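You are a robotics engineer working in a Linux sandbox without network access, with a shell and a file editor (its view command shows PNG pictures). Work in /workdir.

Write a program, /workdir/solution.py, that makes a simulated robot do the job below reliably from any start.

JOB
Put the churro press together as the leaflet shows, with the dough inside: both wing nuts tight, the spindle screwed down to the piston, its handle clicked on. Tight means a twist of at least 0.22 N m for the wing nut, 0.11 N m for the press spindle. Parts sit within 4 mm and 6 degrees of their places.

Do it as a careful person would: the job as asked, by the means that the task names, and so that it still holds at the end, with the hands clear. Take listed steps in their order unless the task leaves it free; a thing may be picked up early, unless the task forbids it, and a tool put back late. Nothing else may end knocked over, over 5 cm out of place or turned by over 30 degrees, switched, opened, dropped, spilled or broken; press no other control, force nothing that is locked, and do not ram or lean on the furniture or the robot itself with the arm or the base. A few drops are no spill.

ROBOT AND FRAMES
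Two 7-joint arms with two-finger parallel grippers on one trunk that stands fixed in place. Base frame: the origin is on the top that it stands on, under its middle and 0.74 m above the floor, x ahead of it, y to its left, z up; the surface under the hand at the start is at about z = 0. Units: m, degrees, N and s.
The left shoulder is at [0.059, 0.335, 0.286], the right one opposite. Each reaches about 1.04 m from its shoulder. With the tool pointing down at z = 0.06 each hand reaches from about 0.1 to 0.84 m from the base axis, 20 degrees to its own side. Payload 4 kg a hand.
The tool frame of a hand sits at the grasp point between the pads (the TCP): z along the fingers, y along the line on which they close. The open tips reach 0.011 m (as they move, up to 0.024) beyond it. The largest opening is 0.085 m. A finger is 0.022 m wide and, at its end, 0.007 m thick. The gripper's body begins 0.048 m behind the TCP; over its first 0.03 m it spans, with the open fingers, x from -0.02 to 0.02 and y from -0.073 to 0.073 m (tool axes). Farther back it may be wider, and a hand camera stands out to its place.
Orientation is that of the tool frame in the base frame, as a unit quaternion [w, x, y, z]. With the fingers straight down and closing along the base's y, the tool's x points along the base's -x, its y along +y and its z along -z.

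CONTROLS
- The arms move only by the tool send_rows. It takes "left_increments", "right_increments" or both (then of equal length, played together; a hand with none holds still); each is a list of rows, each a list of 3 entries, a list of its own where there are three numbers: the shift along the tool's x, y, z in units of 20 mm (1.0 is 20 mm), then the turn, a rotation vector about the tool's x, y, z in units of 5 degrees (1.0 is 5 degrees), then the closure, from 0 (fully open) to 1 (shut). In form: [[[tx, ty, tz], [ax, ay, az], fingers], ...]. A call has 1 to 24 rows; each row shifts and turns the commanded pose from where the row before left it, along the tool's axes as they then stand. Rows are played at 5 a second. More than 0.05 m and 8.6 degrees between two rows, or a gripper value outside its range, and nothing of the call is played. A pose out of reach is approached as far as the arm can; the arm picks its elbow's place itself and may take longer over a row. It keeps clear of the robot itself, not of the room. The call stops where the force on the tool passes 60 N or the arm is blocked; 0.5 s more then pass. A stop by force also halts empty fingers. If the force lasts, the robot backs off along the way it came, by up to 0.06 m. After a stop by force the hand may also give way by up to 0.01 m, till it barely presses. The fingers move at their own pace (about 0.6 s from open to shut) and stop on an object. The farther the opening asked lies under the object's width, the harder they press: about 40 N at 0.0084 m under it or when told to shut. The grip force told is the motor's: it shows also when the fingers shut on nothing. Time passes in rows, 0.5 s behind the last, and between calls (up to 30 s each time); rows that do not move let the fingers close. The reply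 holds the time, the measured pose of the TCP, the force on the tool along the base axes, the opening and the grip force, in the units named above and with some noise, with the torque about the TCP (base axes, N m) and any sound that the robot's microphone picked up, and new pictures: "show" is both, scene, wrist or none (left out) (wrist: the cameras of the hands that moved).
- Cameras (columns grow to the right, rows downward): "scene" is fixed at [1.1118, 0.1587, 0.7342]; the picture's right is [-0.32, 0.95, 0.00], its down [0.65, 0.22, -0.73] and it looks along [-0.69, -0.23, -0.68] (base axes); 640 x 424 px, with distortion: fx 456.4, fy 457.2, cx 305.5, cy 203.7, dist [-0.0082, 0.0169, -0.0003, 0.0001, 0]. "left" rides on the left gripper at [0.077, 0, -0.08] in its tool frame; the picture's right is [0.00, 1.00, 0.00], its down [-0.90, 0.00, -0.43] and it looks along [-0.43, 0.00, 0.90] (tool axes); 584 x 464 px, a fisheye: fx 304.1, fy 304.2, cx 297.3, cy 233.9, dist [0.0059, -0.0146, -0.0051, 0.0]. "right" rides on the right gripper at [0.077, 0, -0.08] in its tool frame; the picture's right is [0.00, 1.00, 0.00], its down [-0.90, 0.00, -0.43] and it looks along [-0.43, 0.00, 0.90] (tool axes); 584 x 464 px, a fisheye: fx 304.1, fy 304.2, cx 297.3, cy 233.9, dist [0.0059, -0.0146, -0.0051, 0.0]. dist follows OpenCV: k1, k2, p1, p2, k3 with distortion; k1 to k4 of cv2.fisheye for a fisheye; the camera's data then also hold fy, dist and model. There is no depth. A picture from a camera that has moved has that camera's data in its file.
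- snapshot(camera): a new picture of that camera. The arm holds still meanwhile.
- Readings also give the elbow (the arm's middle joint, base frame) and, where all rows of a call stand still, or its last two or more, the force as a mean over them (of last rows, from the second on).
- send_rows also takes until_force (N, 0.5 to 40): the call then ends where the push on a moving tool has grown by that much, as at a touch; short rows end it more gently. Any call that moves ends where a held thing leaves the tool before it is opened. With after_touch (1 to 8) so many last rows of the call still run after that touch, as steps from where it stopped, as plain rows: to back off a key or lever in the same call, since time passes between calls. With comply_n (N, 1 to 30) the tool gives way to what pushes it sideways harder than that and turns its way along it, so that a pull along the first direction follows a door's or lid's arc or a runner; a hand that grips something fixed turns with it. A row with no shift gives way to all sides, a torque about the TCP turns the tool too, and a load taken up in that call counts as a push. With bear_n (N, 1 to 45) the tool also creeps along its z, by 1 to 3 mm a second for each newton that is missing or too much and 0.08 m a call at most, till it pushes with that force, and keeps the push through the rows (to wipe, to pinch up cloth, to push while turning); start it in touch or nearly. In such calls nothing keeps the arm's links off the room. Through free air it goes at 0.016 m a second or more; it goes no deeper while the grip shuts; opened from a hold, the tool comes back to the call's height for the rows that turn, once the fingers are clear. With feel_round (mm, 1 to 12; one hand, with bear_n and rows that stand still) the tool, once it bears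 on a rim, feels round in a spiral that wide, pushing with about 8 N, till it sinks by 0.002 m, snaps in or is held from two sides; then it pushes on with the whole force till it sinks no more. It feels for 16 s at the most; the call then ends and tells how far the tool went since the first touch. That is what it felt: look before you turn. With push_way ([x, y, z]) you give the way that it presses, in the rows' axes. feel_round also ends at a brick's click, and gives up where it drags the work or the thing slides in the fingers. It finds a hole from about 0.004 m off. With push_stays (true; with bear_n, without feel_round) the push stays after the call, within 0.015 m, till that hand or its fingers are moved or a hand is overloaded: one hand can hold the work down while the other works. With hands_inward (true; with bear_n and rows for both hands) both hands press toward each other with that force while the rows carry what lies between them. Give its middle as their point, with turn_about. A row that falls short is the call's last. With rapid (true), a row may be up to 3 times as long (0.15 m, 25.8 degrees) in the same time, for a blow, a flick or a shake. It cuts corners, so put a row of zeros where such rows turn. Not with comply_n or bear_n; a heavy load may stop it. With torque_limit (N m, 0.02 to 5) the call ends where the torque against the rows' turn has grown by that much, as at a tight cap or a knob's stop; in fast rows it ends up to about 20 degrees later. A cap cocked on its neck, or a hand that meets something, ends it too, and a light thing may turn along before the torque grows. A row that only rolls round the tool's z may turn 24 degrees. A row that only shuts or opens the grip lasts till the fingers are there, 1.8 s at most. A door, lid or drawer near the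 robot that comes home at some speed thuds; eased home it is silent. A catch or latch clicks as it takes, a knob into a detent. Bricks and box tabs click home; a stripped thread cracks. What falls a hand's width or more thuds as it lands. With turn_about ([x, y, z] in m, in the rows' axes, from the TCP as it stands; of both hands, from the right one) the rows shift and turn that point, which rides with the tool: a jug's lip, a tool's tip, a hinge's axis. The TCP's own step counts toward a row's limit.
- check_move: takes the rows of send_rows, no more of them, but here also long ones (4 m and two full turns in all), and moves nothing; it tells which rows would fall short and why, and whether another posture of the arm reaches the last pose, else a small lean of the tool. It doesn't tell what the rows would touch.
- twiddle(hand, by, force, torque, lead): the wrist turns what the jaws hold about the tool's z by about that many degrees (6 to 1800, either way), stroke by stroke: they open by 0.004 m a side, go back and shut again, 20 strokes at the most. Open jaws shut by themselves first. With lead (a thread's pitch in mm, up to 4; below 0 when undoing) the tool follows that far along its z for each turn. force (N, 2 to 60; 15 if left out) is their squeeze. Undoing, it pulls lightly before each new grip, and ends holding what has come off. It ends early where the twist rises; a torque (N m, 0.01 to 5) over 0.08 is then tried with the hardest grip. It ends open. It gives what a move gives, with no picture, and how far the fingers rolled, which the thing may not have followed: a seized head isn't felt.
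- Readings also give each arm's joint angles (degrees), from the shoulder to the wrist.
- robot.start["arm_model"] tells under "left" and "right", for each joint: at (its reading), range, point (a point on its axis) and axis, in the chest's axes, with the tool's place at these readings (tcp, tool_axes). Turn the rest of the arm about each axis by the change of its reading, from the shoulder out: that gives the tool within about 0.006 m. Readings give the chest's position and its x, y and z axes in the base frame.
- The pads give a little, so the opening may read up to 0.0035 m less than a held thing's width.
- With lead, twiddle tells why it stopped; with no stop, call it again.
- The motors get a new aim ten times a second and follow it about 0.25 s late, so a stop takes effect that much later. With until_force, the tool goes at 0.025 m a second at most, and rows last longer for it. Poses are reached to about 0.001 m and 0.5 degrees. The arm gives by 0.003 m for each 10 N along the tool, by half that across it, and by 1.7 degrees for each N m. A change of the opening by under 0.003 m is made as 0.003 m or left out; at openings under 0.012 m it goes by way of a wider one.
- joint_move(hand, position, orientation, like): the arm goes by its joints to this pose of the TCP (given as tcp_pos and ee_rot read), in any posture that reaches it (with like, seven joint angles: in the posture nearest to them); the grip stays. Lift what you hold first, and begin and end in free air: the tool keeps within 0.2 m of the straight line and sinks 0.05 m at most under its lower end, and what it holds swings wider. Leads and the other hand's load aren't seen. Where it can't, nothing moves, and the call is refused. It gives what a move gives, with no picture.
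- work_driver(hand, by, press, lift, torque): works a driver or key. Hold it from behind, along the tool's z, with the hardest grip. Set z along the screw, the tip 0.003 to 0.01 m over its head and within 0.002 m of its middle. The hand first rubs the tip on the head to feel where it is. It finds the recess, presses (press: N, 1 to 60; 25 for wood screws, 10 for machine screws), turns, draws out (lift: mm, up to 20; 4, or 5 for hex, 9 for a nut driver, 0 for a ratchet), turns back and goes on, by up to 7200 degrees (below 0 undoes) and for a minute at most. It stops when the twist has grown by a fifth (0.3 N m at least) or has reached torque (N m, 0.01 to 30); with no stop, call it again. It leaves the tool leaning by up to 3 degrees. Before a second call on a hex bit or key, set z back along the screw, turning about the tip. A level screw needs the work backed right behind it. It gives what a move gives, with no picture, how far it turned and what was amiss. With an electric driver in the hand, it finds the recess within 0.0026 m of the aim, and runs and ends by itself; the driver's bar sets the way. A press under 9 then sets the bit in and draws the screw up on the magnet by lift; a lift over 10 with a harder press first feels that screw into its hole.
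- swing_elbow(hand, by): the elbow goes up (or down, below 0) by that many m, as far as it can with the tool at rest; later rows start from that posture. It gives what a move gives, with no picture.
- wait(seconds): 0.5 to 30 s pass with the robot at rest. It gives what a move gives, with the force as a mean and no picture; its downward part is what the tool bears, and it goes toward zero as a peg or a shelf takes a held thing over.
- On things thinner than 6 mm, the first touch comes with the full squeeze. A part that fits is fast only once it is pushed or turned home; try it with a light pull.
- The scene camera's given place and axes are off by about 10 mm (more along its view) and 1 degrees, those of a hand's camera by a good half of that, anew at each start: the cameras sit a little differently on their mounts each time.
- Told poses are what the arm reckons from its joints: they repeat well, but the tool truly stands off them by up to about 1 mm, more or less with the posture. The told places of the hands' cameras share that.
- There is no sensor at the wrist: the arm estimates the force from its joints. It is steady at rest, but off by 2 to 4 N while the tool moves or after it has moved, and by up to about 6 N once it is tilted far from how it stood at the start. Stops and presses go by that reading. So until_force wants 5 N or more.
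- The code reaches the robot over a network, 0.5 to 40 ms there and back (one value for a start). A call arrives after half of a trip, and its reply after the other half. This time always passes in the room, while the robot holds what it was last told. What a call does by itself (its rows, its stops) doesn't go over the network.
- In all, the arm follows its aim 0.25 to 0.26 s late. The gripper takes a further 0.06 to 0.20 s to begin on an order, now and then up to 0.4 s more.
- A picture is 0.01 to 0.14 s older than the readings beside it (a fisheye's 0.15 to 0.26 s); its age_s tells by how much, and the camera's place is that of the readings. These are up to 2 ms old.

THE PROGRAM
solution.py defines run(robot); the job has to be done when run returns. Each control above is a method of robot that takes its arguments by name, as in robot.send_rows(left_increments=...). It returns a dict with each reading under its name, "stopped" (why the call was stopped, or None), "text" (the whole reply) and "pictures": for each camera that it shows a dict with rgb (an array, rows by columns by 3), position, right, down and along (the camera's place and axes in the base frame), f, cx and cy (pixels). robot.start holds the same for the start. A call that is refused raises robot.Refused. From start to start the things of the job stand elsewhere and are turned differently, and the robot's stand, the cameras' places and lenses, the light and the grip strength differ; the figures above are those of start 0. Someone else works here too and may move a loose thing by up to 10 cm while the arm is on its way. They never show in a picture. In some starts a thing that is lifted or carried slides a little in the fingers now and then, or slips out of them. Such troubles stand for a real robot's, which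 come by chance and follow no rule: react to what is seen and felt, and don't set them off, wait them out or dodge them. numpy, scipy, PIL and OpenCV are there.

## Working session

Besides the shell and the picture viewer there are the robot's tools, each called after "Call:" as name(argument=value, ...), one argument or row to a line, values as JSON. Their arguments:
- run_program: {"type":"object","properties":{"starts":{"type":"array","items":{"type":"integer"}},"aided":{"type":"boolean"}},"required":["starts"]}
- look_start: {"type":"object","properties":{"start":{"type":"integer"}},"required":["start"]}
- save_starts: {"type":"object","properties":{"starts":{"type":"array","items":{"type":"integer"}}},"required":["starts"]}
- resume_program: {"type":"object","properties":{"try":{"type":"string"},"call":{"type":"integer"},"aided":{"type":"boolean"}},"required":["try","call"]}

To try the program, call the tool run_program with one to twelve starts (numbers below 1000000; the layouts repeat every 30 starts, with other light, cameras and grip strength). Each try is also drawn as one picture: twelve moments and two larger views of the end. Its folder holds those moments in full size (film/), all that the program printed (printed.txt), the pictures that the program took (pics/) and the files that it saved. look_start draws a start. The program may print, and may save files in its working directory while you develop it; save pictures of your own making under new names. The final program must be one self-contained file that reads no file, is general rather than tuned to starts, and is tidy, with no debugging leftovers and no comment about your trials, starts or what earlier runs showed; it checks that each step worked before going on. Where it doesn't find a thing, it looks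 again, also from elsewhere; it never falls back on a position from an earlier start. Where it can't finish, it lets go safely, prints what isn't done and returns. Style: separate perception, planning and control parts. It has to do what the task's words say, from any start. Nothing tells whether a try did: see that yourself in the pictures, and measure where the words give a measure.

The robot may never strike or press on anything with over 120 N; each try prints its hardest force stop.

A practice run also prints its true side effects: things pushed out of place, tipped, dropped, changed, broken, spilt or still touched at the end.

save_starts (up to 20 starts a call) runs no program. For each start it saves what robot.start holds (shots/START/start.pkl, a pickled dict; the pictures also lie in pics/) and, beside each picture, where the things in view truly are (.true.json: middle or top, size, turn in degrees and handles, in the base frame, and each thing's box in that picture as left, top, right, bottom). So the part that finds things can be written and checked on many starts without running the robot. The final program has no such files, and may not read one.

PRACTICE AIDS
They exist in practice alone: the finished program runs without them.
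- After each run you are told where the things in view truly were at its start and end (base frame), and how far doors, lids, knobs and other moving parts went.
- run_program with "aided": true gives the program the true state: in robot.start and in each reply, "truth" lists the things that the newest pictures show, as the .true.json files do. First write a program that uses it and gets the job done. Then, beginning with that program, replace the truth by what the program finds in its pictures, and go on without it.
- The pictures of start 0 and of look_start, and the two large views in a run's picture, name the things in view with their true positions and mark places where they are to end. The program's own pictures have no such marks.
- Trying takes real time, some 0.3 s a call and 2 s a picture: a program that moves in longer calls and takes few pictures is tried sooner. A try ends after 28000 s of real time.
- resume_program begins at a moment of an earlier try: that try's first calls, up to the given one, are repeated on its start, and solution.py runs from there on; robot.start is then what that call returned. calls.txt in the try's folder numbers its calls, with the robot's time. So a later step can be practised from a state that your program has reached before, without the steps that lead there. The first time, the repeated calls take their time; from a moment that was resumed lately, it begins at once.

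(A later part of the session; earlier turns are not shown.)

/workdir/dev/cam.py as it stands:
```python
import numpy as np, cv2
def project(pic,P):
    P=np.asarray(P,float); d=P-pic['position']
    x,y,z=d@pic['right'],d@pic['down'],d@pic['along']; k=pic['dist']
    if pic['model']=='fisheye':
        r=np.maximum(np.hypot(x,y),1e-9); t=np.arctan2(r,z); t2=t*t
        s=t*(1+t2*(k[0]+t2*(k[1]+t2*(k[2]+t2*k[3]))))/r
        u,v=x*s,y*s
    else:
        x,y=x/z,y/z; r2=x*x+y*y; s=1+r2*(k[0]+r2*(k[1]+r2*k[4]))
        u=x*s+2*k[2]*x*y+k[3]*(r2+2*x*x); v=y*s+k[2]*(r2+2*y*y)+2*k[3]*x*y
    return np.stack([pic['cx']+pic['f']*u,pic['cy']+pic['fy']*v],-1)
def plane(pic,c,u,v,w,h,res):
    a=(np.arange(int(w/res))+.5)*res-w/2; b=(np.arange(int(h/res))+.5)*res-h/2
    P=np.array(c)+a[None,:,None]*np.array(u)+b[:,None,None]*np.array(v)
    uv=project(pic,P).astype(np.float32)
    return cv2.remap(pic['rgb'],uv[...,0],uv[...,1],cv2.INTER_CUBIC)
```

```bash
cd /workdir; cat runs/005_start3/printed.txt | cut -c1-220; cat > dev/crop.py <<'E'
import sys,pickle,cv2,numpy as np,glob
def sheet(files,out,half=90,scale=2.6,cols=3,c=None):
    ims=[]
    for f in files:
        pic=pickle.load(open(f,'rb'))['pic']; im=pic['rgb']
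        cx,cy=c or (int(pic['cx']),int(pic['cy']))
        im=cv2.resize(im[cy-half:cy+half,cx-half:cx+half][::-1,::-1],None,fx=scale,fy=scale,interpolation=cv2.INTER_CUBIC)
        im=(255*(im/255.)**0.75).astype(np.uint8)
        cv2.putText(im,f.split('/')[-1][:-4],(5,18),0,0.6,(255,255,0),1); ims.append(im)
    while len(ims)%cols: ims.append(ims[0]*0)
    cv2.imwrite(out,np.vstack([np.hstack(ims[i:i+cols]) for i in range(0,len(ims),cols)])[...,::-1])
E
python3 -c "
import sys; sys.path.insert(0,'dev')
from crop import *
g=lambda n: sorted(glob.glob(f'runs/005_start3/{n}_*.pkl'))
sheet(g('nozzle')+g('plug')+g('piston'),'pics/a.png')
sheet(g('spindle')+g('nut'),'pics/b.png',half=75,scale=2.7,cols=4)
sheet(g('handle')+g('crossbar'),'pics/c.png',half=150,scale=1.4,cols=4)
sheet(g('stand')+g('ring')+g('barrel')[:1],'pics/d.png',half=200,scale=1.4,cols=3)
"
```

```text
nozzle90 right [0.6354, -0.1638, 0.069] [-0.219, -0.085, 0.972, -0.018] F [-1.4, 0.8, 0.9] T [0.03, -0.14, 0.28] gap 0.0851 0.0 J [13.5, 83.4, -34.1, 6.4, 30.3, 116.5, 172.1] None
nozzle65 right [0.6094, -0.1682, 0.079] [-0.001, -0.087, 0.996, -0.002] F [-0.1, -0.2, -0.1] T [0.17, 0.07, 0.14] gap 0.0851 0.0 J [-4.3, 56.0, -42.7, 74.9, 38.9, 63.9, 147.3] None
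nozzle40 right [0.5806, -0.1733, 0.0761] [0.21, -0.085, 0.974, 0.019] F [-0.1, -1.1, 0.8] T [0.28, 0.03, 0.4] gap 0.0851 0.1 J [4.5, 38.6, -20.3, 110.8, 65.2, 17.3, 111.3] None
plug90 right [0.6348, -0.2791, 0.0821] [-0.219, -0.085, 0.972, -0.02] F [-0.2, 0.6, 0.1] T [-0.09, 0.06, 0.07] gap 0.0851 0.1 J [-0.4, 74.7, -33.9, 27.4, 30.9, 107.6, 175.3] None
plug65 right [0.6077, -0.2829, 0.0917] [-0.003, -0.088, 0.996, -0.002] F [-0.3, -0.4, -1.0] T [-0.03, 0.13, 0.08] gap 0.0851 0.0 J [-17.0, 52.6, -42.5, 79.7, 37.4, 62.6, 158.3] None
plug40 right [0.5813, -0.288, 0.0886] [0.211, -0.084, 0.974, 0.021] F [1.6, 0.0, 0.4] T [0.02, 0.25, 0.22] gap 0.0851 0.0 J [-18.5, 37.4, -30.0, 114.2, 64.3, 15.8, 127.3] None
piston90 right [0.4682, -0.1998, 0.0826] [-0.192, 0.485, 0.846, 0.111] F [-0.5, 0.7, -0.1] T [-0.21, 0.09, 0.25] gap 0.0851 0.1 J [-24.1, 49.3, -42.2, 98.5, 8.7, 51.1, 105.1] None
piston65 right [0.455, -0.1783, 0.0928] [-0.001, 0.502, 0.865, 0.001] F [0.2, -0.3, -1.0] T [0.09, 0.03, 0.07] gap 0.0851 0.0 J [2.3, 35.0, -26.9, 107.6, 22.4, 42.6, 78.1] None
piston40 right [0.4406, -0.153, 0.0897] [0.185, 0.488, 0.846, -0.105] F [0.3, 0.7, -1.1] T [-0.01, -0.15, 0.32] gap 0.0851 0.1 J [34.9, 36.3, -10.5, 108.7, 41.1, 49.7, 45.2] None
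barrel90 right [0.48, -0.3028, 0.1316] [-0.215, 0.249, 0.943, 0.055] F [-0.5, -0.4, 0.0] T [0.14, 0.16, 0.3] gap 0.0851 0.0 J [-23.3, 47.9, -34.9, 82.7, 10.6, 77.5, 139.3] None
barrel65 right [0.4467, -0.2832, 0.1404] [-0.002, 0.26, 0.965, 0.001] F [-0.7, -0.8, -0.9] T [0.3, -0.05, 0.22] gap 0.0851 0.0 J [-17.4, 27.6, -33.0, 110.5, 19.6, 47.7, 123.8] None
stand90 right [0.5493, -0.0301, 0.2815] [-0.174, 0.054, 0.983, 0.003] F [0.0, -0.8, -0.4] T [0.11, 0.07, 0.27] gap 0.0851 0.0 J [23.0, 58.3, -18.3, 21.2, 3.4, 117.7, 139.8] None
stand65 right [0.537, 0.0346, 0.2948] [-0.005, 0.0, 1.0, -0.001] F [0.7, -0.8, -0.5] T [-0.03, 0.2, 0.14] gap 0.0851 0.0 J [32.6, 44.1, -12.6, 43.9, 8.4, 93.1, 138.6] None
stand40 right [0.4986, 0.0351, 0.2844] [0.214, 0.001, 0.977, 0.001] F [0.2, -0.1, -0.5] T [0.08, -0.12, 0.1] gap 0.0851 0.0 J [45.1, 25.7, -6.9, 83.0, 26.0, 57.9, 117.7] None
ring65 right [0.5303, 0.037, 0.1811] [0.001, -0.054, 0.998, 0.009] F [-13.9, -5.9, 25.8] T [0.83, -0.27, 0.11] gap 0.0876 5.5 J [29.9, 45.6, -16.3, 63.1, 11.4, 72.1, 141.3] None
ring50 right [0.5118, 0.0308, 0.145] [0.128, -0.048, 0.991, 0.005] F [0.4, 0.7, 3.6] T [-0.11, 0.18, -0.12] gap 0.0851 0.7 J [34.6, 38.3, -14.5, 86.6, 25.3, 47.2, 124.6] None
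spindle90 left [0.488, 0.3525, 0.0845] [-0.221, -0.001, 0.975, -0.003] F [0.1, 0.2, -0.3] T [-0.13, -0.01, 0.12] gap 0.0851 0.2 J [-26.8, 59.8, -49.6, 78.7, 34.8, 85.6, 153.5] None
spindle65 left [0.4666, 0.3543, 0.0958] [-0.001, 0.002, 1.0, -0.001] F [-0.6, -1.1, 1.6] T [0.03, -0.13, -0.04] gap 0.0851 0.1 J [-39.2, 43.4, -55.0, 109.7, 45.4, 52.0, 141.2] None
spindle45 left [0.4463, 0.3536, 0.097] [0.17, 0.001, 0.985, 0.001] F [-2.0, 2.0, 0.2] T [-0.18, -0.41, -0.03] gap 0.0851 0.1 J [-33.1, 27.0, -36.6, 133.3, 75.0, 15.6, 110.6] None
spindle30 left [0.4377, 0.3541, 0.0938] [0.261, -0.001, 0.965, -0.002] F [-1.7, 1.4, -0.4] T [-0.19, -0.4, -0.19] gap 0.0851 0.0 J [-55.9, 62.8, -86.2, 144.9, 109.5, 66.8, 81.2] None
handle90 left [0.491, 0.2446, 0.0591] [-0.217, -0.001, 0.976, 0.002] F [1.4, 0.2, 0.5] T [-0.15, 0.09, 0.18] gap 0.0851 0.0 J [-19.7, 70.0, -64.5, 77.5, 45.1, 88.6, 134.4] None
handle65 left [0.4677, 0.2448, 0.0696] [-0.005, 0.0, 1.0, 0.0] F [0.3, -0.8, -2.2] T [0.13, 0.02, -0.02] gap 0.0851 0.1 J [-27.7, 55.3, -66.3, 108.7, 59.5, 60.6, 114.8] None
handle45 left [0.4491, 0.2432, 0.0706] [0.171, 0.002, 0.985, -0.003] F [-0.3, 0.7, -1.0] T [-0.08, -0.19, -0.03] gap 0.0851 0.0 J [-23.1, 42.2, -56.5, 132.0, 92.7, 39.9, 76.0] None
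handle30 left [0.4365, 0.244, 0.0678] [0.272, -0.003, 0.962, 0.001] F [-1.5, 1.4, -1.9] T [-0.14, -0.54, -0.13] gap 0.0851 0.1 J [-20.5, 52.6, -64.2, 144.9, 117.0, 63.8, 47.1] None
crossbar90 left [0.5745, 0.2561, 0.0547] [-0.221, 0.002, 0.975, 0.0] F [-0.1, 0.1, -0.6] T [-0.19, -0.1, 0.06] gap 0.0851 0.0 J [0.5, 63.7, -15.2, 54.7, 9.1, 88.1, 167.5] None
crossbar65 left [0.5535, 0.2555, 0.0675] [0.0, 0.003, 1.0, 0.001] F [-0.5, 1.9, 0.9] T [-0.36, -0.17, -0.09] gap 0.0851 0.0 J [0.2, 42.5, -13.3, 93.6, 12.8, 45.4, 161.1] None
crossbar45 left [0.5328, 0.2566, 0.068] [0.166, -0.003, 0.986, 0.0] F [0.1, 1.0, -0.4] T [-0.1, -0.14, 0.04] gap 0.0851 0.0 J [7.1, 33.5, -5.4, 118.4, 35.7, 11.5, 134.5] None
crossbar30 left [0.5191, 0.2554, 0.0638] [0.297, 0.001, 0.955, -0.003] F [-0.7, 0.2, 0.0] T [-0.01, -0.36, -0.06] gap 0.0851 0.0 J [39.3, 39.0, 34.3, 136.5, 25.1, -27.1, 136.4] None
nut90 left [0.6367, 0.2945, 0.1985] [-0.138, 0.218, 0.965, 0.051] F [0.2, 0.7, -1.2] T [-0.2, -0.02, 0.22] gap 0.0851 0.1 J [-9.2, 70.6, -82.8, 39.2, 73.0, 117.5, 175.2] None
nut65 left [0.638, 0.3129, 0.0698] [-0.006, 0.259, 0.966, 0.003] F [-1.5, -0.1, -1.5] T [-0.04, -0.45, -0.04] gap 0.0851 0.1 J [-27.8, 77.9, -84.7, 73.0, 76.9, 89.3, 165.6] None
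nut45 left [0.6213, 0.3219, 0.0703] [0.168, 0.254, 0.951, -0.047] F [-0.8, 0.9, 0.0] T [-0.17, -0.34, 0.0] gap 0.0851 0.0 J [-45.0, 80.1, -89.6, 98.7, 88.4, 69.7, 154.8] None
nut30 left [0.6092, 0.3299, 0.0669] [0.285, 0.247, 0.923, -0.074] F [0.3, -0.6, -2.0] T [-0.04, -0.3, -0.01] gap 0.0851 0.0 J [-55.2, 85.6, -90.3, 112.7, 103.7, 58.8, 147.4] None
```

View /workdir/pics/a.png

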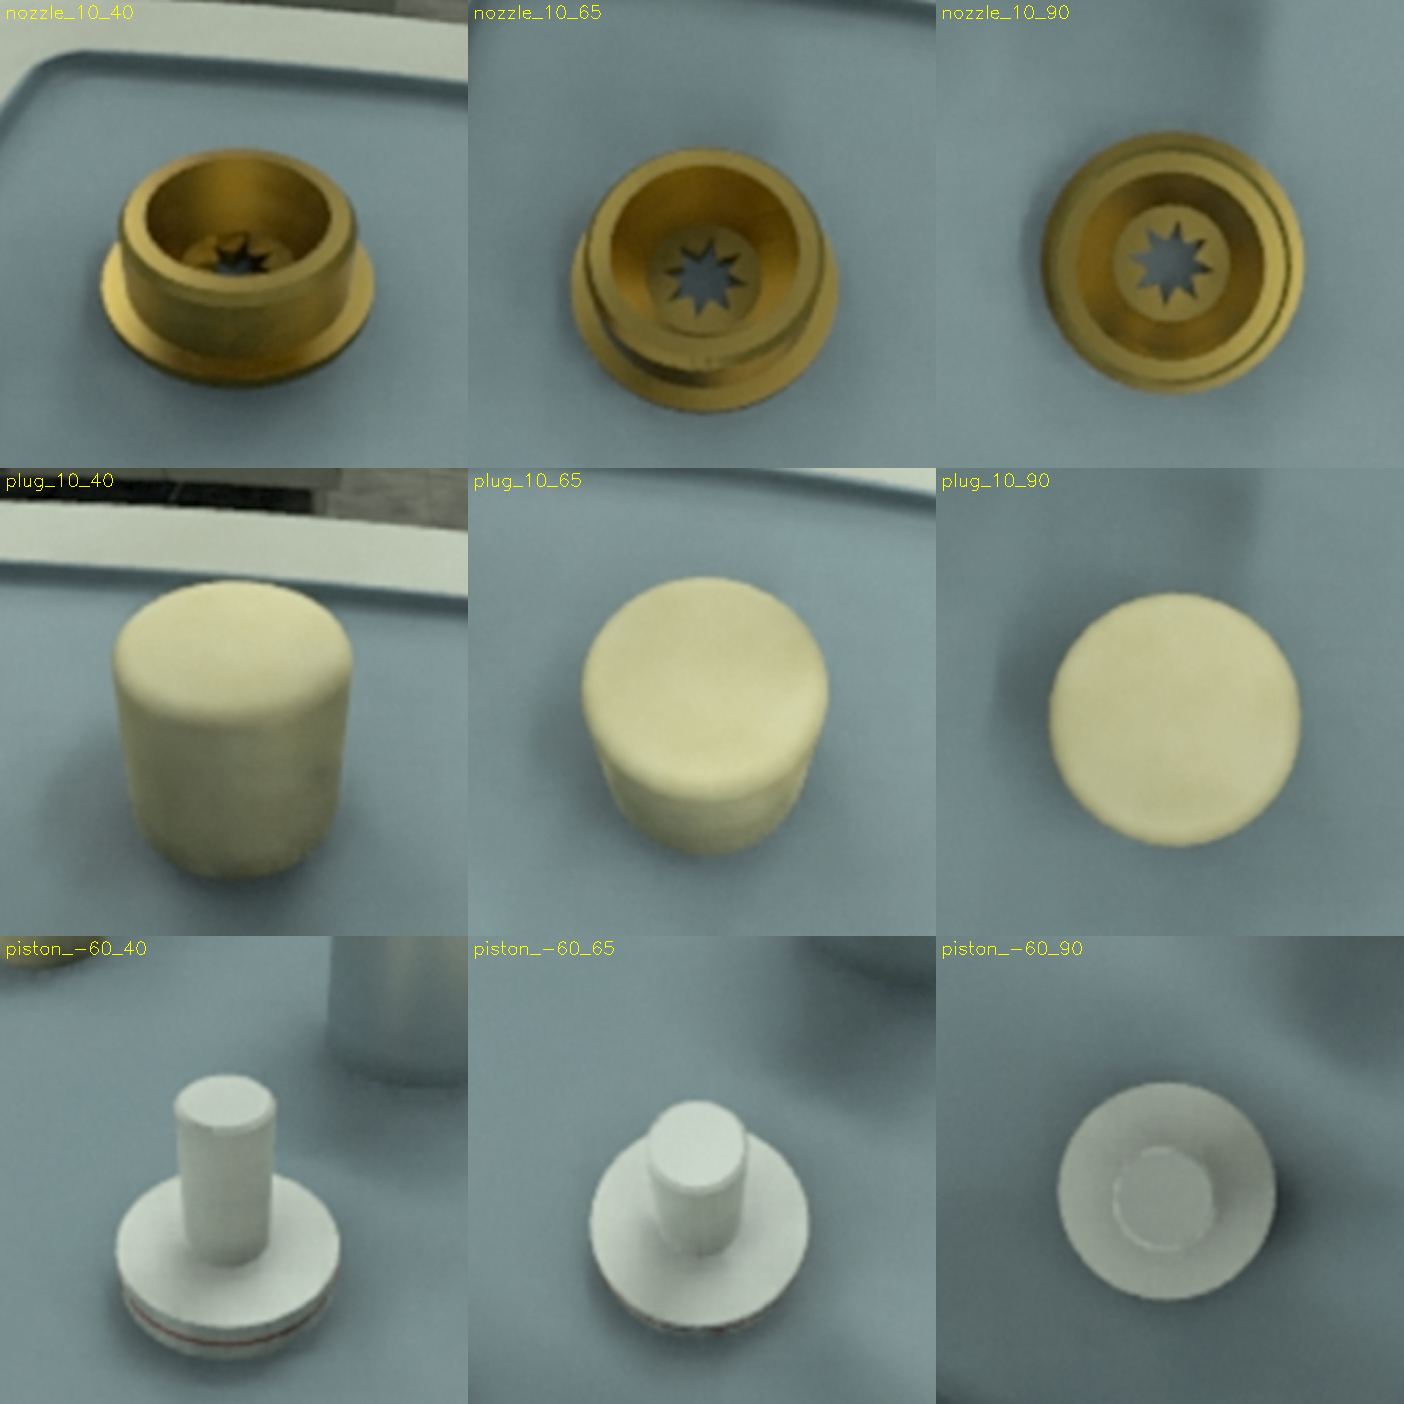

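View /workdir/pics/b.png

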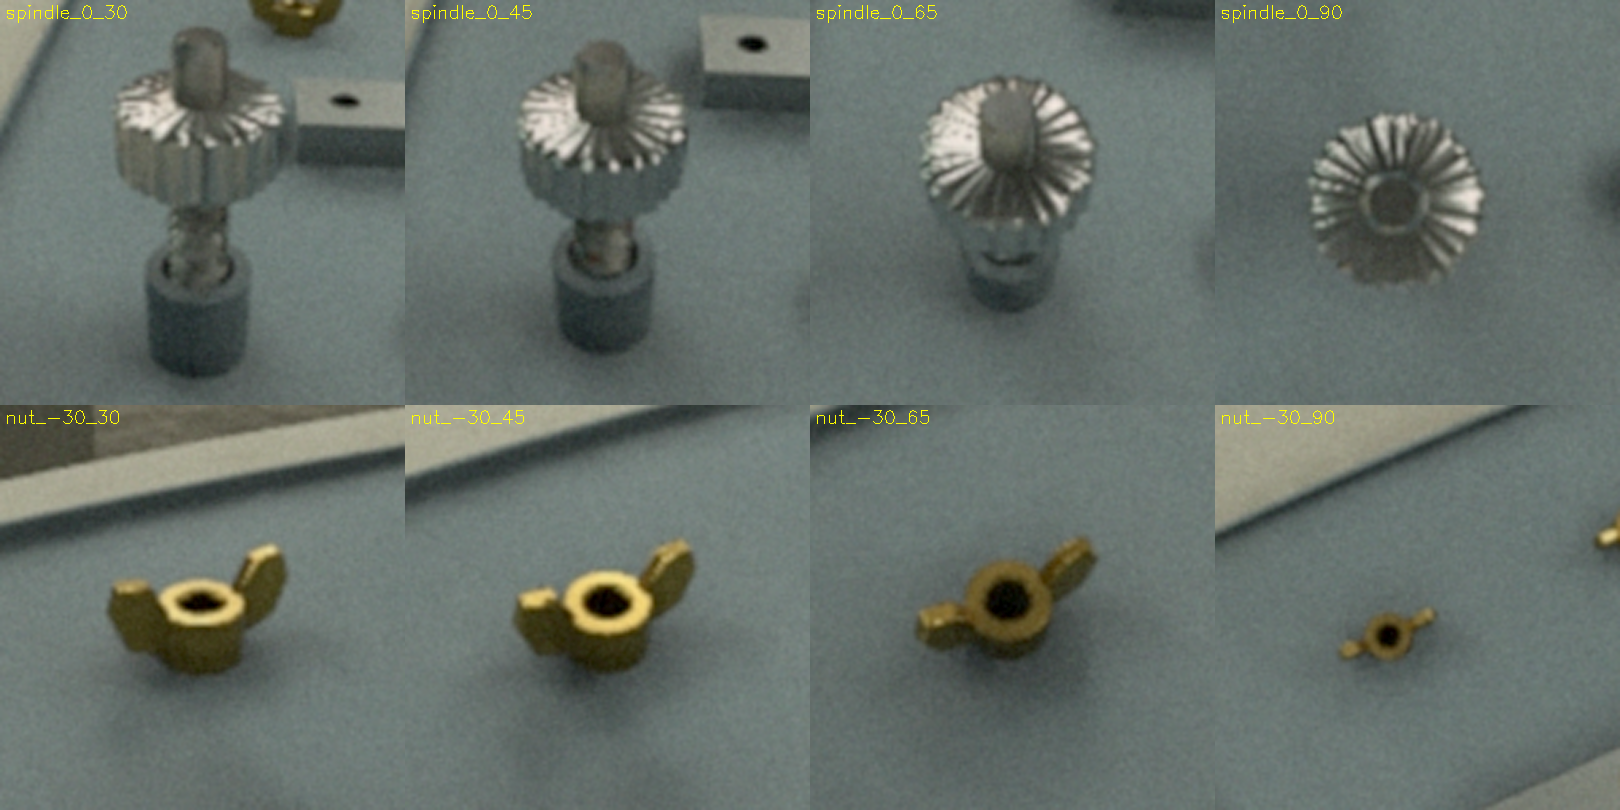

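View /workdir/pics/c.png

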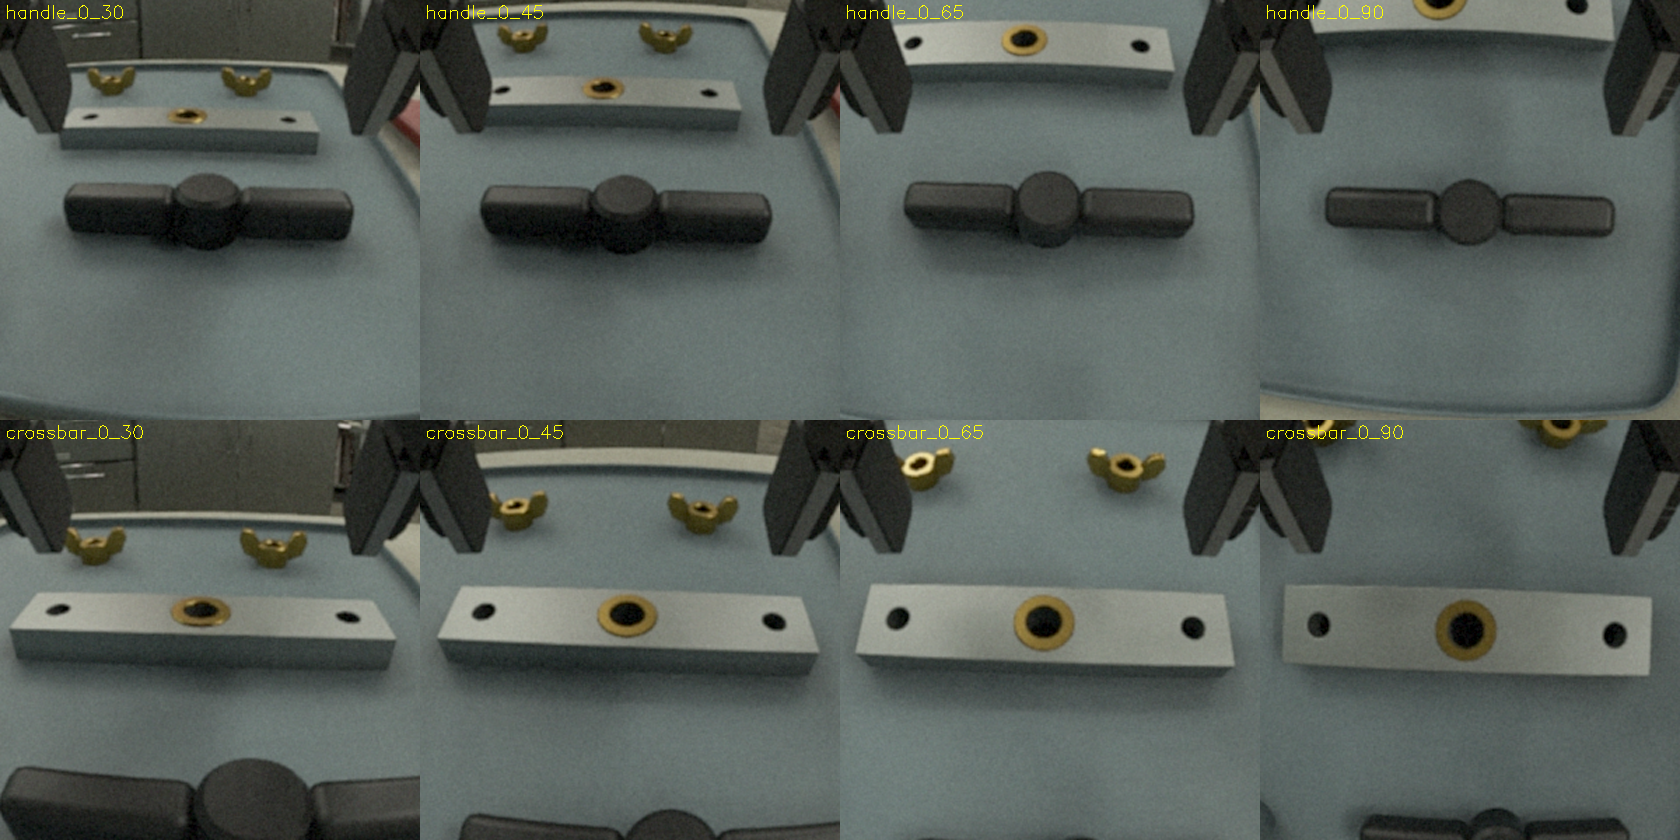

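View /workdir/pics/d.png

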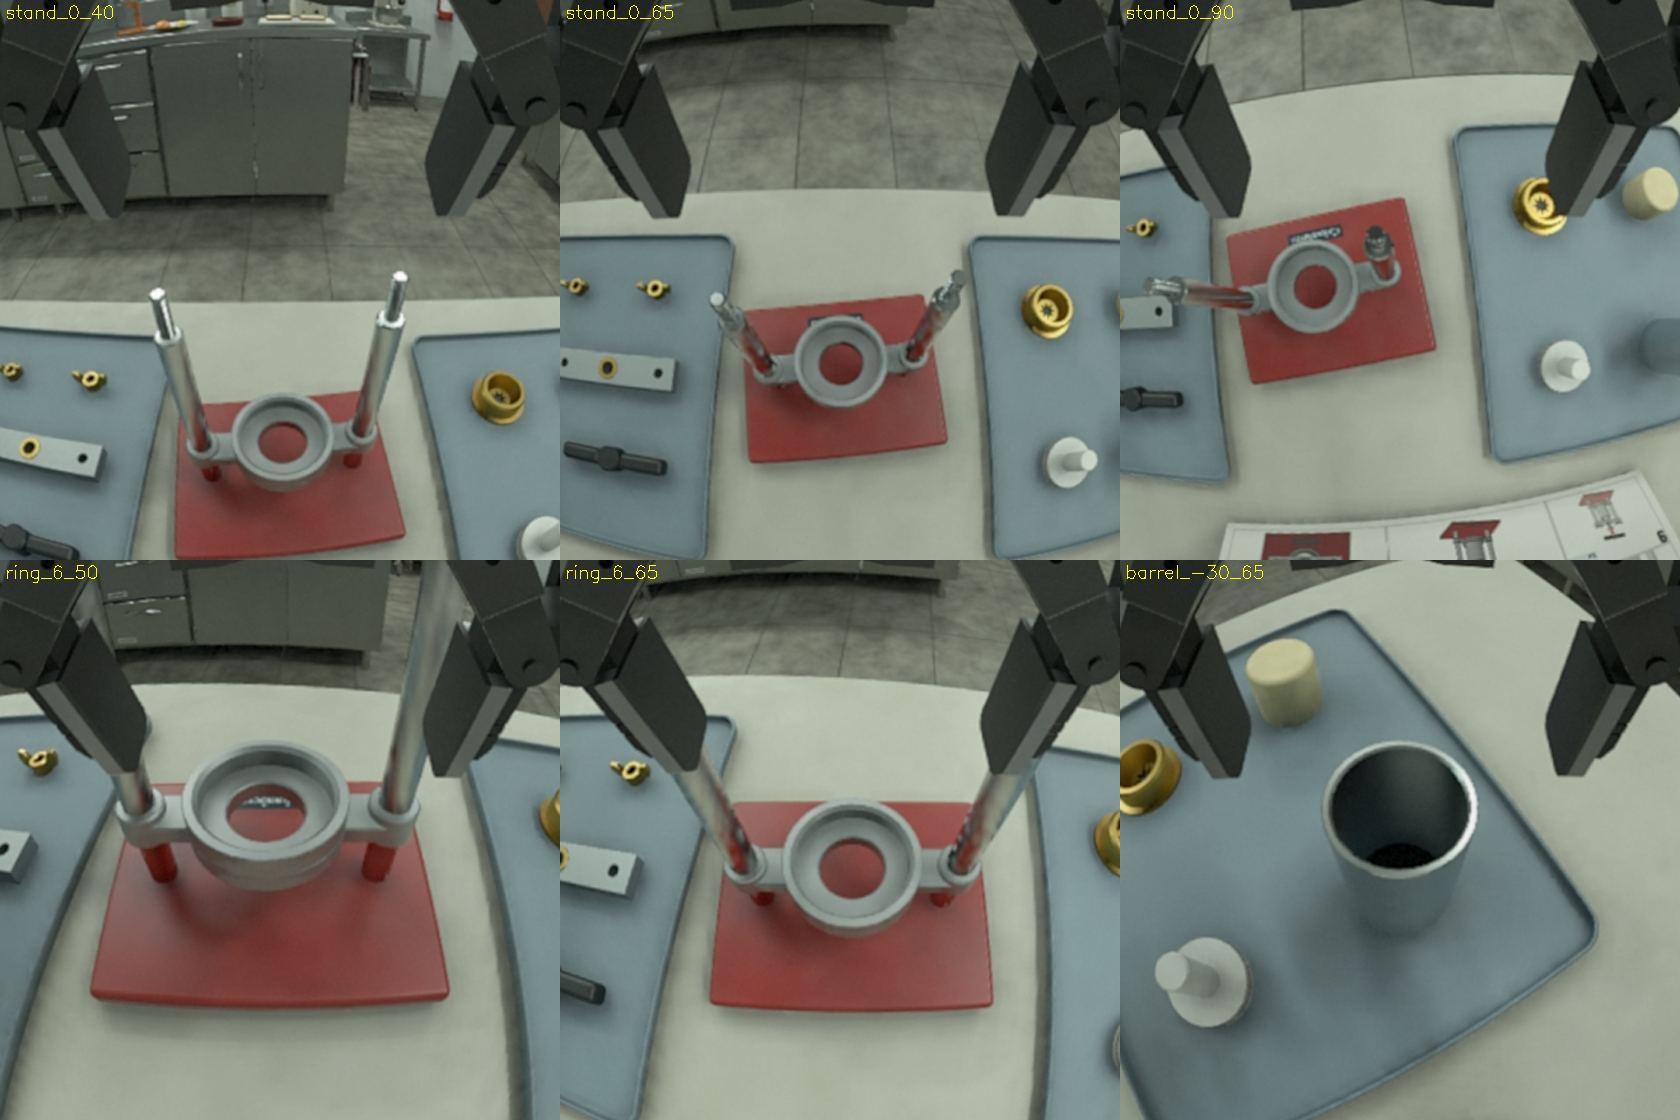

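```bash
cd /workdir; cat > dev/fit0.py <<'E'
"""dev tool: edge-based bundle fit with free geometry parameters"""
import numpy as np, cv2, pickle, glob
from scipy.spatial.transform import Rotation as Rot
from scipy.optimize import least_squares
from scipy.ndimage import map_coordinates, gaussian_filter1d
from cam import project
def corrected(pic,m):
    A=np.stack([pic['right'],pic['down'],pic['along']],1)
    B=A@Rot.from_rotvec(m[3:]).as_matrix()
    return dict(pic,position=pic['position']+A@m[:3],right=B[:,0],down=B[:,1],along=B[:,2])
def circ(r,z,cx=0,cy=0,n=48):
    a=np.arange(n)*2*np.pi/n
    return np.stack([cx+r*np.cos(a),cy+r*np.sin(a),z+0*a],1),np.stack([-np.sin(a),np.cos(a),0*a],1)
def seg(p,q,n=16):
    p=np.array(p,float);q=np.array(q,float);t=(np.arange(n)+.5)/n*.84+.08
    return p+(q-p)*t[:,None],np.tile((q-p)/np.linalg.norm(q-p),(n,1))
def sil(r,z0,z1,eye,cx=0,cy=0,n=8):
    d=eye[:2]-[cx,cy]; L=np.linalg.norm(d); a=np.arctan2(d[1],d[0]); b=np.arccos(min(1,r/L))
    o=[seg([cx+r*np.cos(t),cy+r*np.sin(t),z0],[cx+r*np.cos(t),cy+r*np.sin(t),z1],n) for t in (a-b,a+b)]
    return np.vstack([x[0] for x in o]),np.vstack([x[1] for x in o])
def rect(a,b,z,cx=0,cy=0,n=16):
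    c=[(cx-a,cy-b,z),(cx+a,cy-b,z),(cx+a,cy+b,z),(cx-a,cy+b,z)]
    o=[seg(c[i],c[(i+1)%4],n) for i in range(4)]
    return np.vstack([x[0] for x in o]),np.vstack([x[1] for x in o])
def tube(ri,ro,z0,z1,cx=0,cy=0):
    def f(P):
        r=np.hypot(P[...,0]-cx,P[...,1]-cy); e=3e-4
        return (r<ro-e)&((r>ri+e)|(ri==0))&(P[...,2]>z0+e)&(P[...,2]<z1-e)
    return f
def box(a,b,z0,z1,cx=0,cy=0):
    e=3e-4
    return lambda P:(abs(P[...,0]-cx)<a-e)&(abs(P[...,1]-cy)<b-e)&(P[...,2]>z0+e)&(P[...,2]<z1-e)
def model(name,g,eye):
    G=lambda k:g[name+'.'+k]
    if name=='nozzle':
        return [circ(G('rf'),G('zf')),circ(G('ri'),.020),circ(G('rb'),G('zb')),sil(G('rs'),.004,.017,eye),circ(G('rs'),G('zs'))],[tube(G('ri'),G('rs'),0,.019),tube(G('rb'),G('rf'),0,G('zf'))]
    if name=='plug':
        return [circ(G('r')-.0006,G('zt')),sil(G('r'),.004,.041,eye),circ(G('r')-.0006,G('zb'))],[tube(0,G('r')-.0006,G('zb'),G('zt'))]
    if name=='piston':
        return [circ(G('r'),G('zd')),circ(G('rs'),G('zt')),sil(G('rs'),.015,.046,eye),circ(G('r'),0.0005)],[tube(0,G('r'),0,G('zd')),tube(0,G('rs'),0,.048)]
    if name=='barrel':
        return [circ(G('r'),G('zo')),circ(G('ri'),G('zi')),sil(G('r'),.02,.086,eye)],[tube(G('ri'),G('r'),0,.087)]
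    if name=='stand':
        s=G('s')
        E=[rect(.085,.07,G('zp')),rect(.085,.07,0.001),circ(G('ro'),G('zr')),circ(G('ri'),G('zr')),circ(G('rh'),G('zh')),circ(G('ri'),G('zh'))]
        S=[box(.085,.07,0,G('zp')),tube(G('ri'),G('ro'),G('zh')-.008,G('zr')),tube(G('rh'),G('ro'),G('zh')-.008,G('zh')),box(.012,.007,.04,.055,.045),box(.012,.007,.04,.055,-.045)]
        for x in (-s,s):
            E+=[sil(G('rp'),.07,.175,eye,x,n=16),sil(G('rt'),.185,.203,eye,x),circ(G('rt'),G('zt'),x,n=16),circ(G('rp'),G('zs'),x,n=20)]
            S+=[tube(0,G('rp'),0,G('zs'),x),tube(0,G('rt'),0,G('zt'),x),tube(0,.011,.04,.058,x)]
        return E,S
    if name=='crossbar':
        return [rect(G('a'),G('b'),G('z')),circ(G('rh'),G('z'),G('s'),n=16),circ(G('rh'),G('z'),-G('s'),n=16),circ(G('rb'),G('zb'),n=24),circ(G('ri'),G('zb'),n=24),rect(G('a'),G('b'),0)],[box(G('a'),G('b'),0,G('z'))]
    if name=='nut':
        return [circ(G('r'),G('z'),n=24),circ(G('ri'),G('z'),n=20),circ(G('r'),0,n=24),sil(G('r'),.001,.009,eye,n=4)],[tube(0,G('r'),0,G('z')),box(.0065,.002,.003,.02,.0125),box(.0065,.002,.003,.02,-.0125)]
    if name=='spindle':
        return [circ(G('r'),G('z1')),circ(G('r'),G('z0')),sil(G('r'),.045,.055,eye),sil(G('rp'),.061,.070,eye),circ(G('rp'),G('zt'),n=16),sil(G('rs'),.023,.044,eye),circ(G('rk'),G('zk')),sil(G('rk'),0,.02,eye),circ(G('rk'),0)],[tube(0,G('r'),G('z0'),G('z1')),tube(0,G('rp'),.05,G('zt')),tube(0,G('rs'),0,.05),tube(0,G('rk'),0,G('zk'))]
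    if name=='handle':
        return [circ(G('r'),G('z')),circ(G('r'),0),rect(G('l'),G('b'),G('z1'),G('c')),rect(G('l'),G('b'),G('z1'),-G('c')),rect(G('l'),G('b'),G('z0'),G('c')),rect(G('l'),G('b'),G('z0'),-G('c'))],[tube(0,G('r'),0,G('z')),box(G('l'),G('b'),G('z0'),G('z1'),G('c')),box(G('l'),G('b'),G('z0'),G('z1'),-G('c'))]
G0={'nozzle':dict(rf=.0275,zf=.003,ri=.0185,rb=.012,zb=.003,rs=.0235,zs=.018),'plug':dict(r=.022,zt=.0435,zb=.0015),'piston':dict(r=.023,zd=.011,rs=.009,zt=.0475),
'barrel':dict(r=.0275,ri=.024,zo=.0875,zi=.0875),'stand':dict(s=.055,zp=.011,ro=.034,ri=.029,zr=.062,rh=.017,zh=.053,rp=.007,rt=.004,zt=.205,zs=.182),
'crossbar':dict(a=.07,b=.015,z=.014,rh=.0045,s=.055,rb=.011,ri=.0065,zb=.014),'nut':dict(r=.0085,z=.011,ri=.004),
'spindle':dict(r=.015,z0=.044,z1=.056,rp=.0045,zt=.071,rs=.006,rk=.011,zk=.022),'handle':dict(r=.012,z=.0195,l=.021,c=.034,b=.008,z1=.017,z0=.005)}
def frame(name,g):
    a=g[name+'.yaw']; return np.array([g[name+'.x'],g[name+'.y'],g[name+'.Z']]),np.array([[np.cos(a),-np.sin(a),0],[np.sin(a),np.cos(a),0],[0,0,1]])
def pts(name,g,cam,vis=False):
    p,R=frame(name,g); eye=(cam['position']-p)@R
    E,S=model(name,g,eye); P=np.vstack([e[0] for e in E]); T=np.vstack([e[1] for e in E])
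    uv=project(cam,P@R.T+p)
    if not vis: return uv
    t=project(cam,(P+T*1e-4)@R.T+p)-uv; t/=np.linalg.norm(t,axis=1)[:,None]+1e-12
    d=eye-P; d/=np.linalg.norm(d,axis=1)[:,None]
    Q=P[:,None]+d[:,None]*np.arange(.001,.2,.001)[None,:,None]
    ok=~np.any([s(Q).any(1) for s in S],0)
    ok&=(uv[:,0]>20)&(uv[:,0]<564)&(uv[:,1]>10)&(uv[:,1]<450)&~((uv[:,1]>275)&(abs(uv[:,0]-297)>95))&(uv[:,1]<395)
    return uv,np.stack([-t[:,1],t[:,0]],1),ok
def edges(img,uv,n,rng):
    s=np.arange(-rng-2,rng+2.01,.25); Q=(uv[:,None]+n[:,None]*s[None,:,None]); t=np.stack([n[:,1],-n[:,0]],1)
    prof=sum(cv2.remap(img,(Q[...,0]+k*t[:,:1]).astype('f'),(Q[...,1]+k*t[:,1:]).astype('f'),cv2.INTER_CUBIC) for k in (-1,0,1))/3
    gr=np.linalg.norm(gaussian_filter1d(prof,2.4,axis=1,order=1),axis=2)*4
    pk=np.zeros_like(gr); pk[:,1:-1]=(gr[:,1:-1]>gr[:,:-2])&(gr[:,1:-1]>=gr[:,2:]); pk*=abs(s)<=rng
    i=np.argmax(pk*np.sqrt(gr)*np.exp(-.5*(s/rng*1.3)**2),1).clip(1,len(s)-2); k=np.arange(len(uv))
    a,b,c=gr[k,i-1],gr[k,i],gr[k,i+1]
    return s[i]+.25*np.clip(.5*(a-c)/(a-2*b+c-1e-9),-1,1),b*pk[k,i]
M=lambda g,h:np.array([g[f'{h}.{i}'] for i in range(6)])
def solve(g,obs,free,rng,prior):
    data=[]
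    for pic,h,name in obs:
        uv,n,ok=pts(name,g,corrected(pic,M(g,h)),True)
        o,w=edges(pic['rgb'].astype('f'),uv,n,rng); ok&=w>3
        data.append((uv+n*o[:,None],n,ok,np.minimum(w/15,1)))
    def f(x):
        q=dict(g); q.update(zip(free,x))
        return np.concatenate([(((pts(name,q,corrected(pic,M(q,h)))-t)*n).sum(1)*w)[ok] for (pic,h,name),(t,n,ok,w) in zip(obs,data)]+[(x-[prior[k] for k in free])*[30 if k[-1] in '012345' or k.split('.')[1] in 'x y yaw' else 300 for k in free]])
    r=least_squares(f,[g[k] for k in free],loss='cauchy',f_scale=max(.4,rng/5),x_scale=1e-3,max_nfev=8)
    g.update(zip(free,r.x)); return np.median(abs(r.fun))
def draw(g,pic,h,name,half=100,scale=2.6):
    uv,n,ok=pts(name,g,corrected(pic,M(g,h)),True); c=(uv.min(0)+uv.max(0))/2; half=max(uv.max(0)-uv.min(0))/2+12; scale=240/half
    A=np.array([[-scale,0,240+scale*c[0]],[0,-scale,240+scale*c[1]]])
    im=cv2.warpAffine(pic['rgb'],A,(480,480),flags=cv2.INTER_CUBIC); im=(255*(im/255.)**.75).astype('u1')
    for p in uv[ok]@A[:,:2].T+A[:,2]: cv2.circle(im,(int(p[0]*16),int(p[1]*16)),18,(255,0,255),-1,cv2.LINE_AA,4)
    return im
def sheet(ims,out,cols=3):
    while len(ims)%cols: ims.append(ims[0]*0)
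    cv2.imwrite(out,np.vstack([np.hstack(ims[i:i+cols]) for i in range(0,len(ims),cols)])[...,::-1])
E
cat > dev/geo.py <<'E'
from fit0 import *
g={f'{n}.{k}':v for n,d in G0.items() for k,v in d.items()}
for n,(x,y,z,a) in dict(stand=(.541,.035,0,95.6),nozzle=(.6,-.17,.004,0),barrel=(.45,-.285,.004,0),plug=(.6,-.285,.004,0),piston=(.45,-.17,.004,0),crossbar=(.54,.256,.004,88),nut=(.627,.319,.004,88),spindle=(.453,.354,.004,88),handle=(.455,.244,.004,88)).items():
    g.update({n+'.x':x,n+'.y':y,n+'.Z':z,n+'.yaw':np.radians(a)})
for h in ('left','right'):
    for i in range(6): g[f'{h}.{i}']=0.
L=lambda n:[pickle.load(open(f,'rb'))['pic'] for f in sorted(glob.glob(f'../runs/005_start3/{n}_*.pkl'))]
prior=dict(g)
for h,names in (('right',['nozzle','plug','piston','barrel','stand']),('left',['crossbar','nut','spindle','handle'])):
    obs=[(p,h,n) for n in names for p in L(n)]
    if h=='right': obs+=[(p,h,'stand') for p in L('ring')[:1]]
    cam=[f'{h}.{i}' for i in range(6)]
    for rng in (14,10,8,6,4,3): print(h,rng,solve(g,obs,cam,rng,prior),np.round(M(g,h)*1e3,1))
    free=cam+[n+k for n in names for k in ('.x','.y')]+[n+'.yaw' for n in names if n in('stand','crossbar','handle')]+[f'{n}.{k}' for n in names for k in G0[n]]
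    for rng in (4,3,3,2,2): print(h,rng,solve(g,obs,free,rng,prior),np.round(M(g,h)*1e3,1))
    for n in names: print(n,{k.split('.')[1]:round(float(v)*1e3,1) for k,v in g.items() if k.startswith(n+'.')})
    sheet([draw(g,*o) for o in obs],f'../pics/fit_{h}.png',4)
pickle.dump(g,open('g3.pkl','wb'))
E
cd dev; time python3 geo.py
```

```text
right 14 2.470622843143728 [-1.1  4.2 -1.   2.5  7.   9.3]
right 10 1.5118693243348398 [-1.6  6.   0.3  5.6 10.3  7.2]
right 8 1.2598447034302747 [-1.6  6.4  0.9  6.1 10.7  5.9]
right 6 1.0297332876535237 [-1.5  6.4  1.   5.4 11.   4.7]
right 4 0.777733724843714 [-1.6  6.2  1.   4.  11.6  3. ]
right 3 0.6559607905083165 [-1.6  6.1  0.8  3.3 12.4  1.7]
right 4 0.4672980630056608 [-1.5  3.9  0.1  1.2  9.5  3.3]
right 3 0.366048905895326 [-2.6  3.4 -0.8 -1.   9.4  4.3]
right 3 0.3412749722264671 [-0.8  3.3 -0.7 -1.8 10.3  3.8]
right 2 0.29442061887773485 [ 0.2  3.3 -0.4 -1.9 11.2  3. ]
right 2 0.28903782098600045 [ 1.3  3.4 -0.1 -1.8 11.8  2.5]
nozzle {'rf': 28.0, 'zf': 3.6, 'ri': 18.0, 'rb': 12.2, 'zb': 4.5, 'rs': 23.4, 'zs': 17.7, 'x': 597.4, 'y': -167.9, 'Z': 4.0, 'yaw': 0.0}
plug {'r': 22.6, 'zt': 42.1, 'zb': 1.4, 'x': 597.3, 'y': -282.9, 'Z': 4.0, 'yaw': 0.0}
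piston {'r': 24.0, 'zd': 9.4, 'rs': 8.8, 'zt': 45.9, 'x': 453.1, 'y': -166.0, 'Z': 4.0, 'yaw': 0.0}
barrel {'r': 28.3, 'ri': 25.3, 'zo': 85.2, 'zi': 83.0, 'x': 450.7, 'y': -281.9, 'Z': 4.0, 'yaw': 0.0}
stand {'s': 55.2, 'zp': 12.4, 'ro': 34.1, 'ri': 28.9, 'zr': 61.9, 'rh': 17.0, 'zh': 62.3, 'rp': 7.2, 'rt': 3.9, 'zt': 204.8, 'zs': 178.4, 'x': 539.6, 'y': 37.9, 'Z': 0.0, 'yaw': 1665.9}
left 14 1.4355401104466425 [ -1.2  -2.1 -11.4 -11.5   5.1  -9.2]
left 10 1.2709846173532144 [ -1.6  -2.5 -11.5 -14.2   7.2  -8.6]
left 8 1.1870979264169272 [ -1.6  -2.5 -11.5 -14.1   7.   -8.3]
left 6 1.084698561984864 [ -1.5  -2.5 -11.4 -14.2   6.8  -7.6]
left 4 0.9424485255510419 [ -1.5  -2.4 -11.5 -14.2   6.5  -6.4]
left 3 0.7729610162267453 [ -1.6  -2.5 -11.9 -15.2   8.   -4.8]
left 4 0.5156192776810807 [ -1.9  -2.1 -11.1 -14.5   9.6  -5.5]
left 3 0.42749476626191985 [  5.7  -2.3 -10.7 -15.8  13.  -11.8]
left 3 0.4234990457045381 [ 16.3  -2.4 -11.  -16.1  14.1 -13.4]
left 2 0.3549826499389698 [ 26.3  -2.7 -10.9 -17.3  15.5 -13.4]
left 2 0.34249585104832886 [ 27.7  -2.7 -11.1 -17.5  15.9 -12.9]
crossbar {'a': 70.5, 'b': 15.1, 'z': 14.1, 'rh': 4.7, 's': 55.5, 'rb': 11.0, 'ri': 6.5, 'zb': 15.5, 'x': 539.7, 'y': 287.2, 'Z': 4.0, 'yaw': 1544.3}
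nut {'r': 8.7, 'z': 10.7, 'ri': 4.5, 'x': 643.8, 'y': 345.4, 'Z': 4.0, 'yaw': 1535.9}
spindle {'r': 14.9, 'z0': 45.9, 'z1': 57.7, 'rp': 4.4, 'zt': 70.9, 'rs': 6.0, 'rk': 10.8, 'zk': 20.6, 'x': 453.5, 'y': 384.3, 'Z': 4.0, 'yaw': 1535.9}
handle {'r': 12.2, 'z': 18.1, 'l': 20.5, 'c': 34.0, 'b': 6.8, 'z1': 16.9, 'z0': 2.1, 'x': 455.1, 'y': 274.8, 'Z': 4.0, 'yaw': 1545.2}
real	0m17.923s
user	0m26.827s
sys	0m0.184s
```

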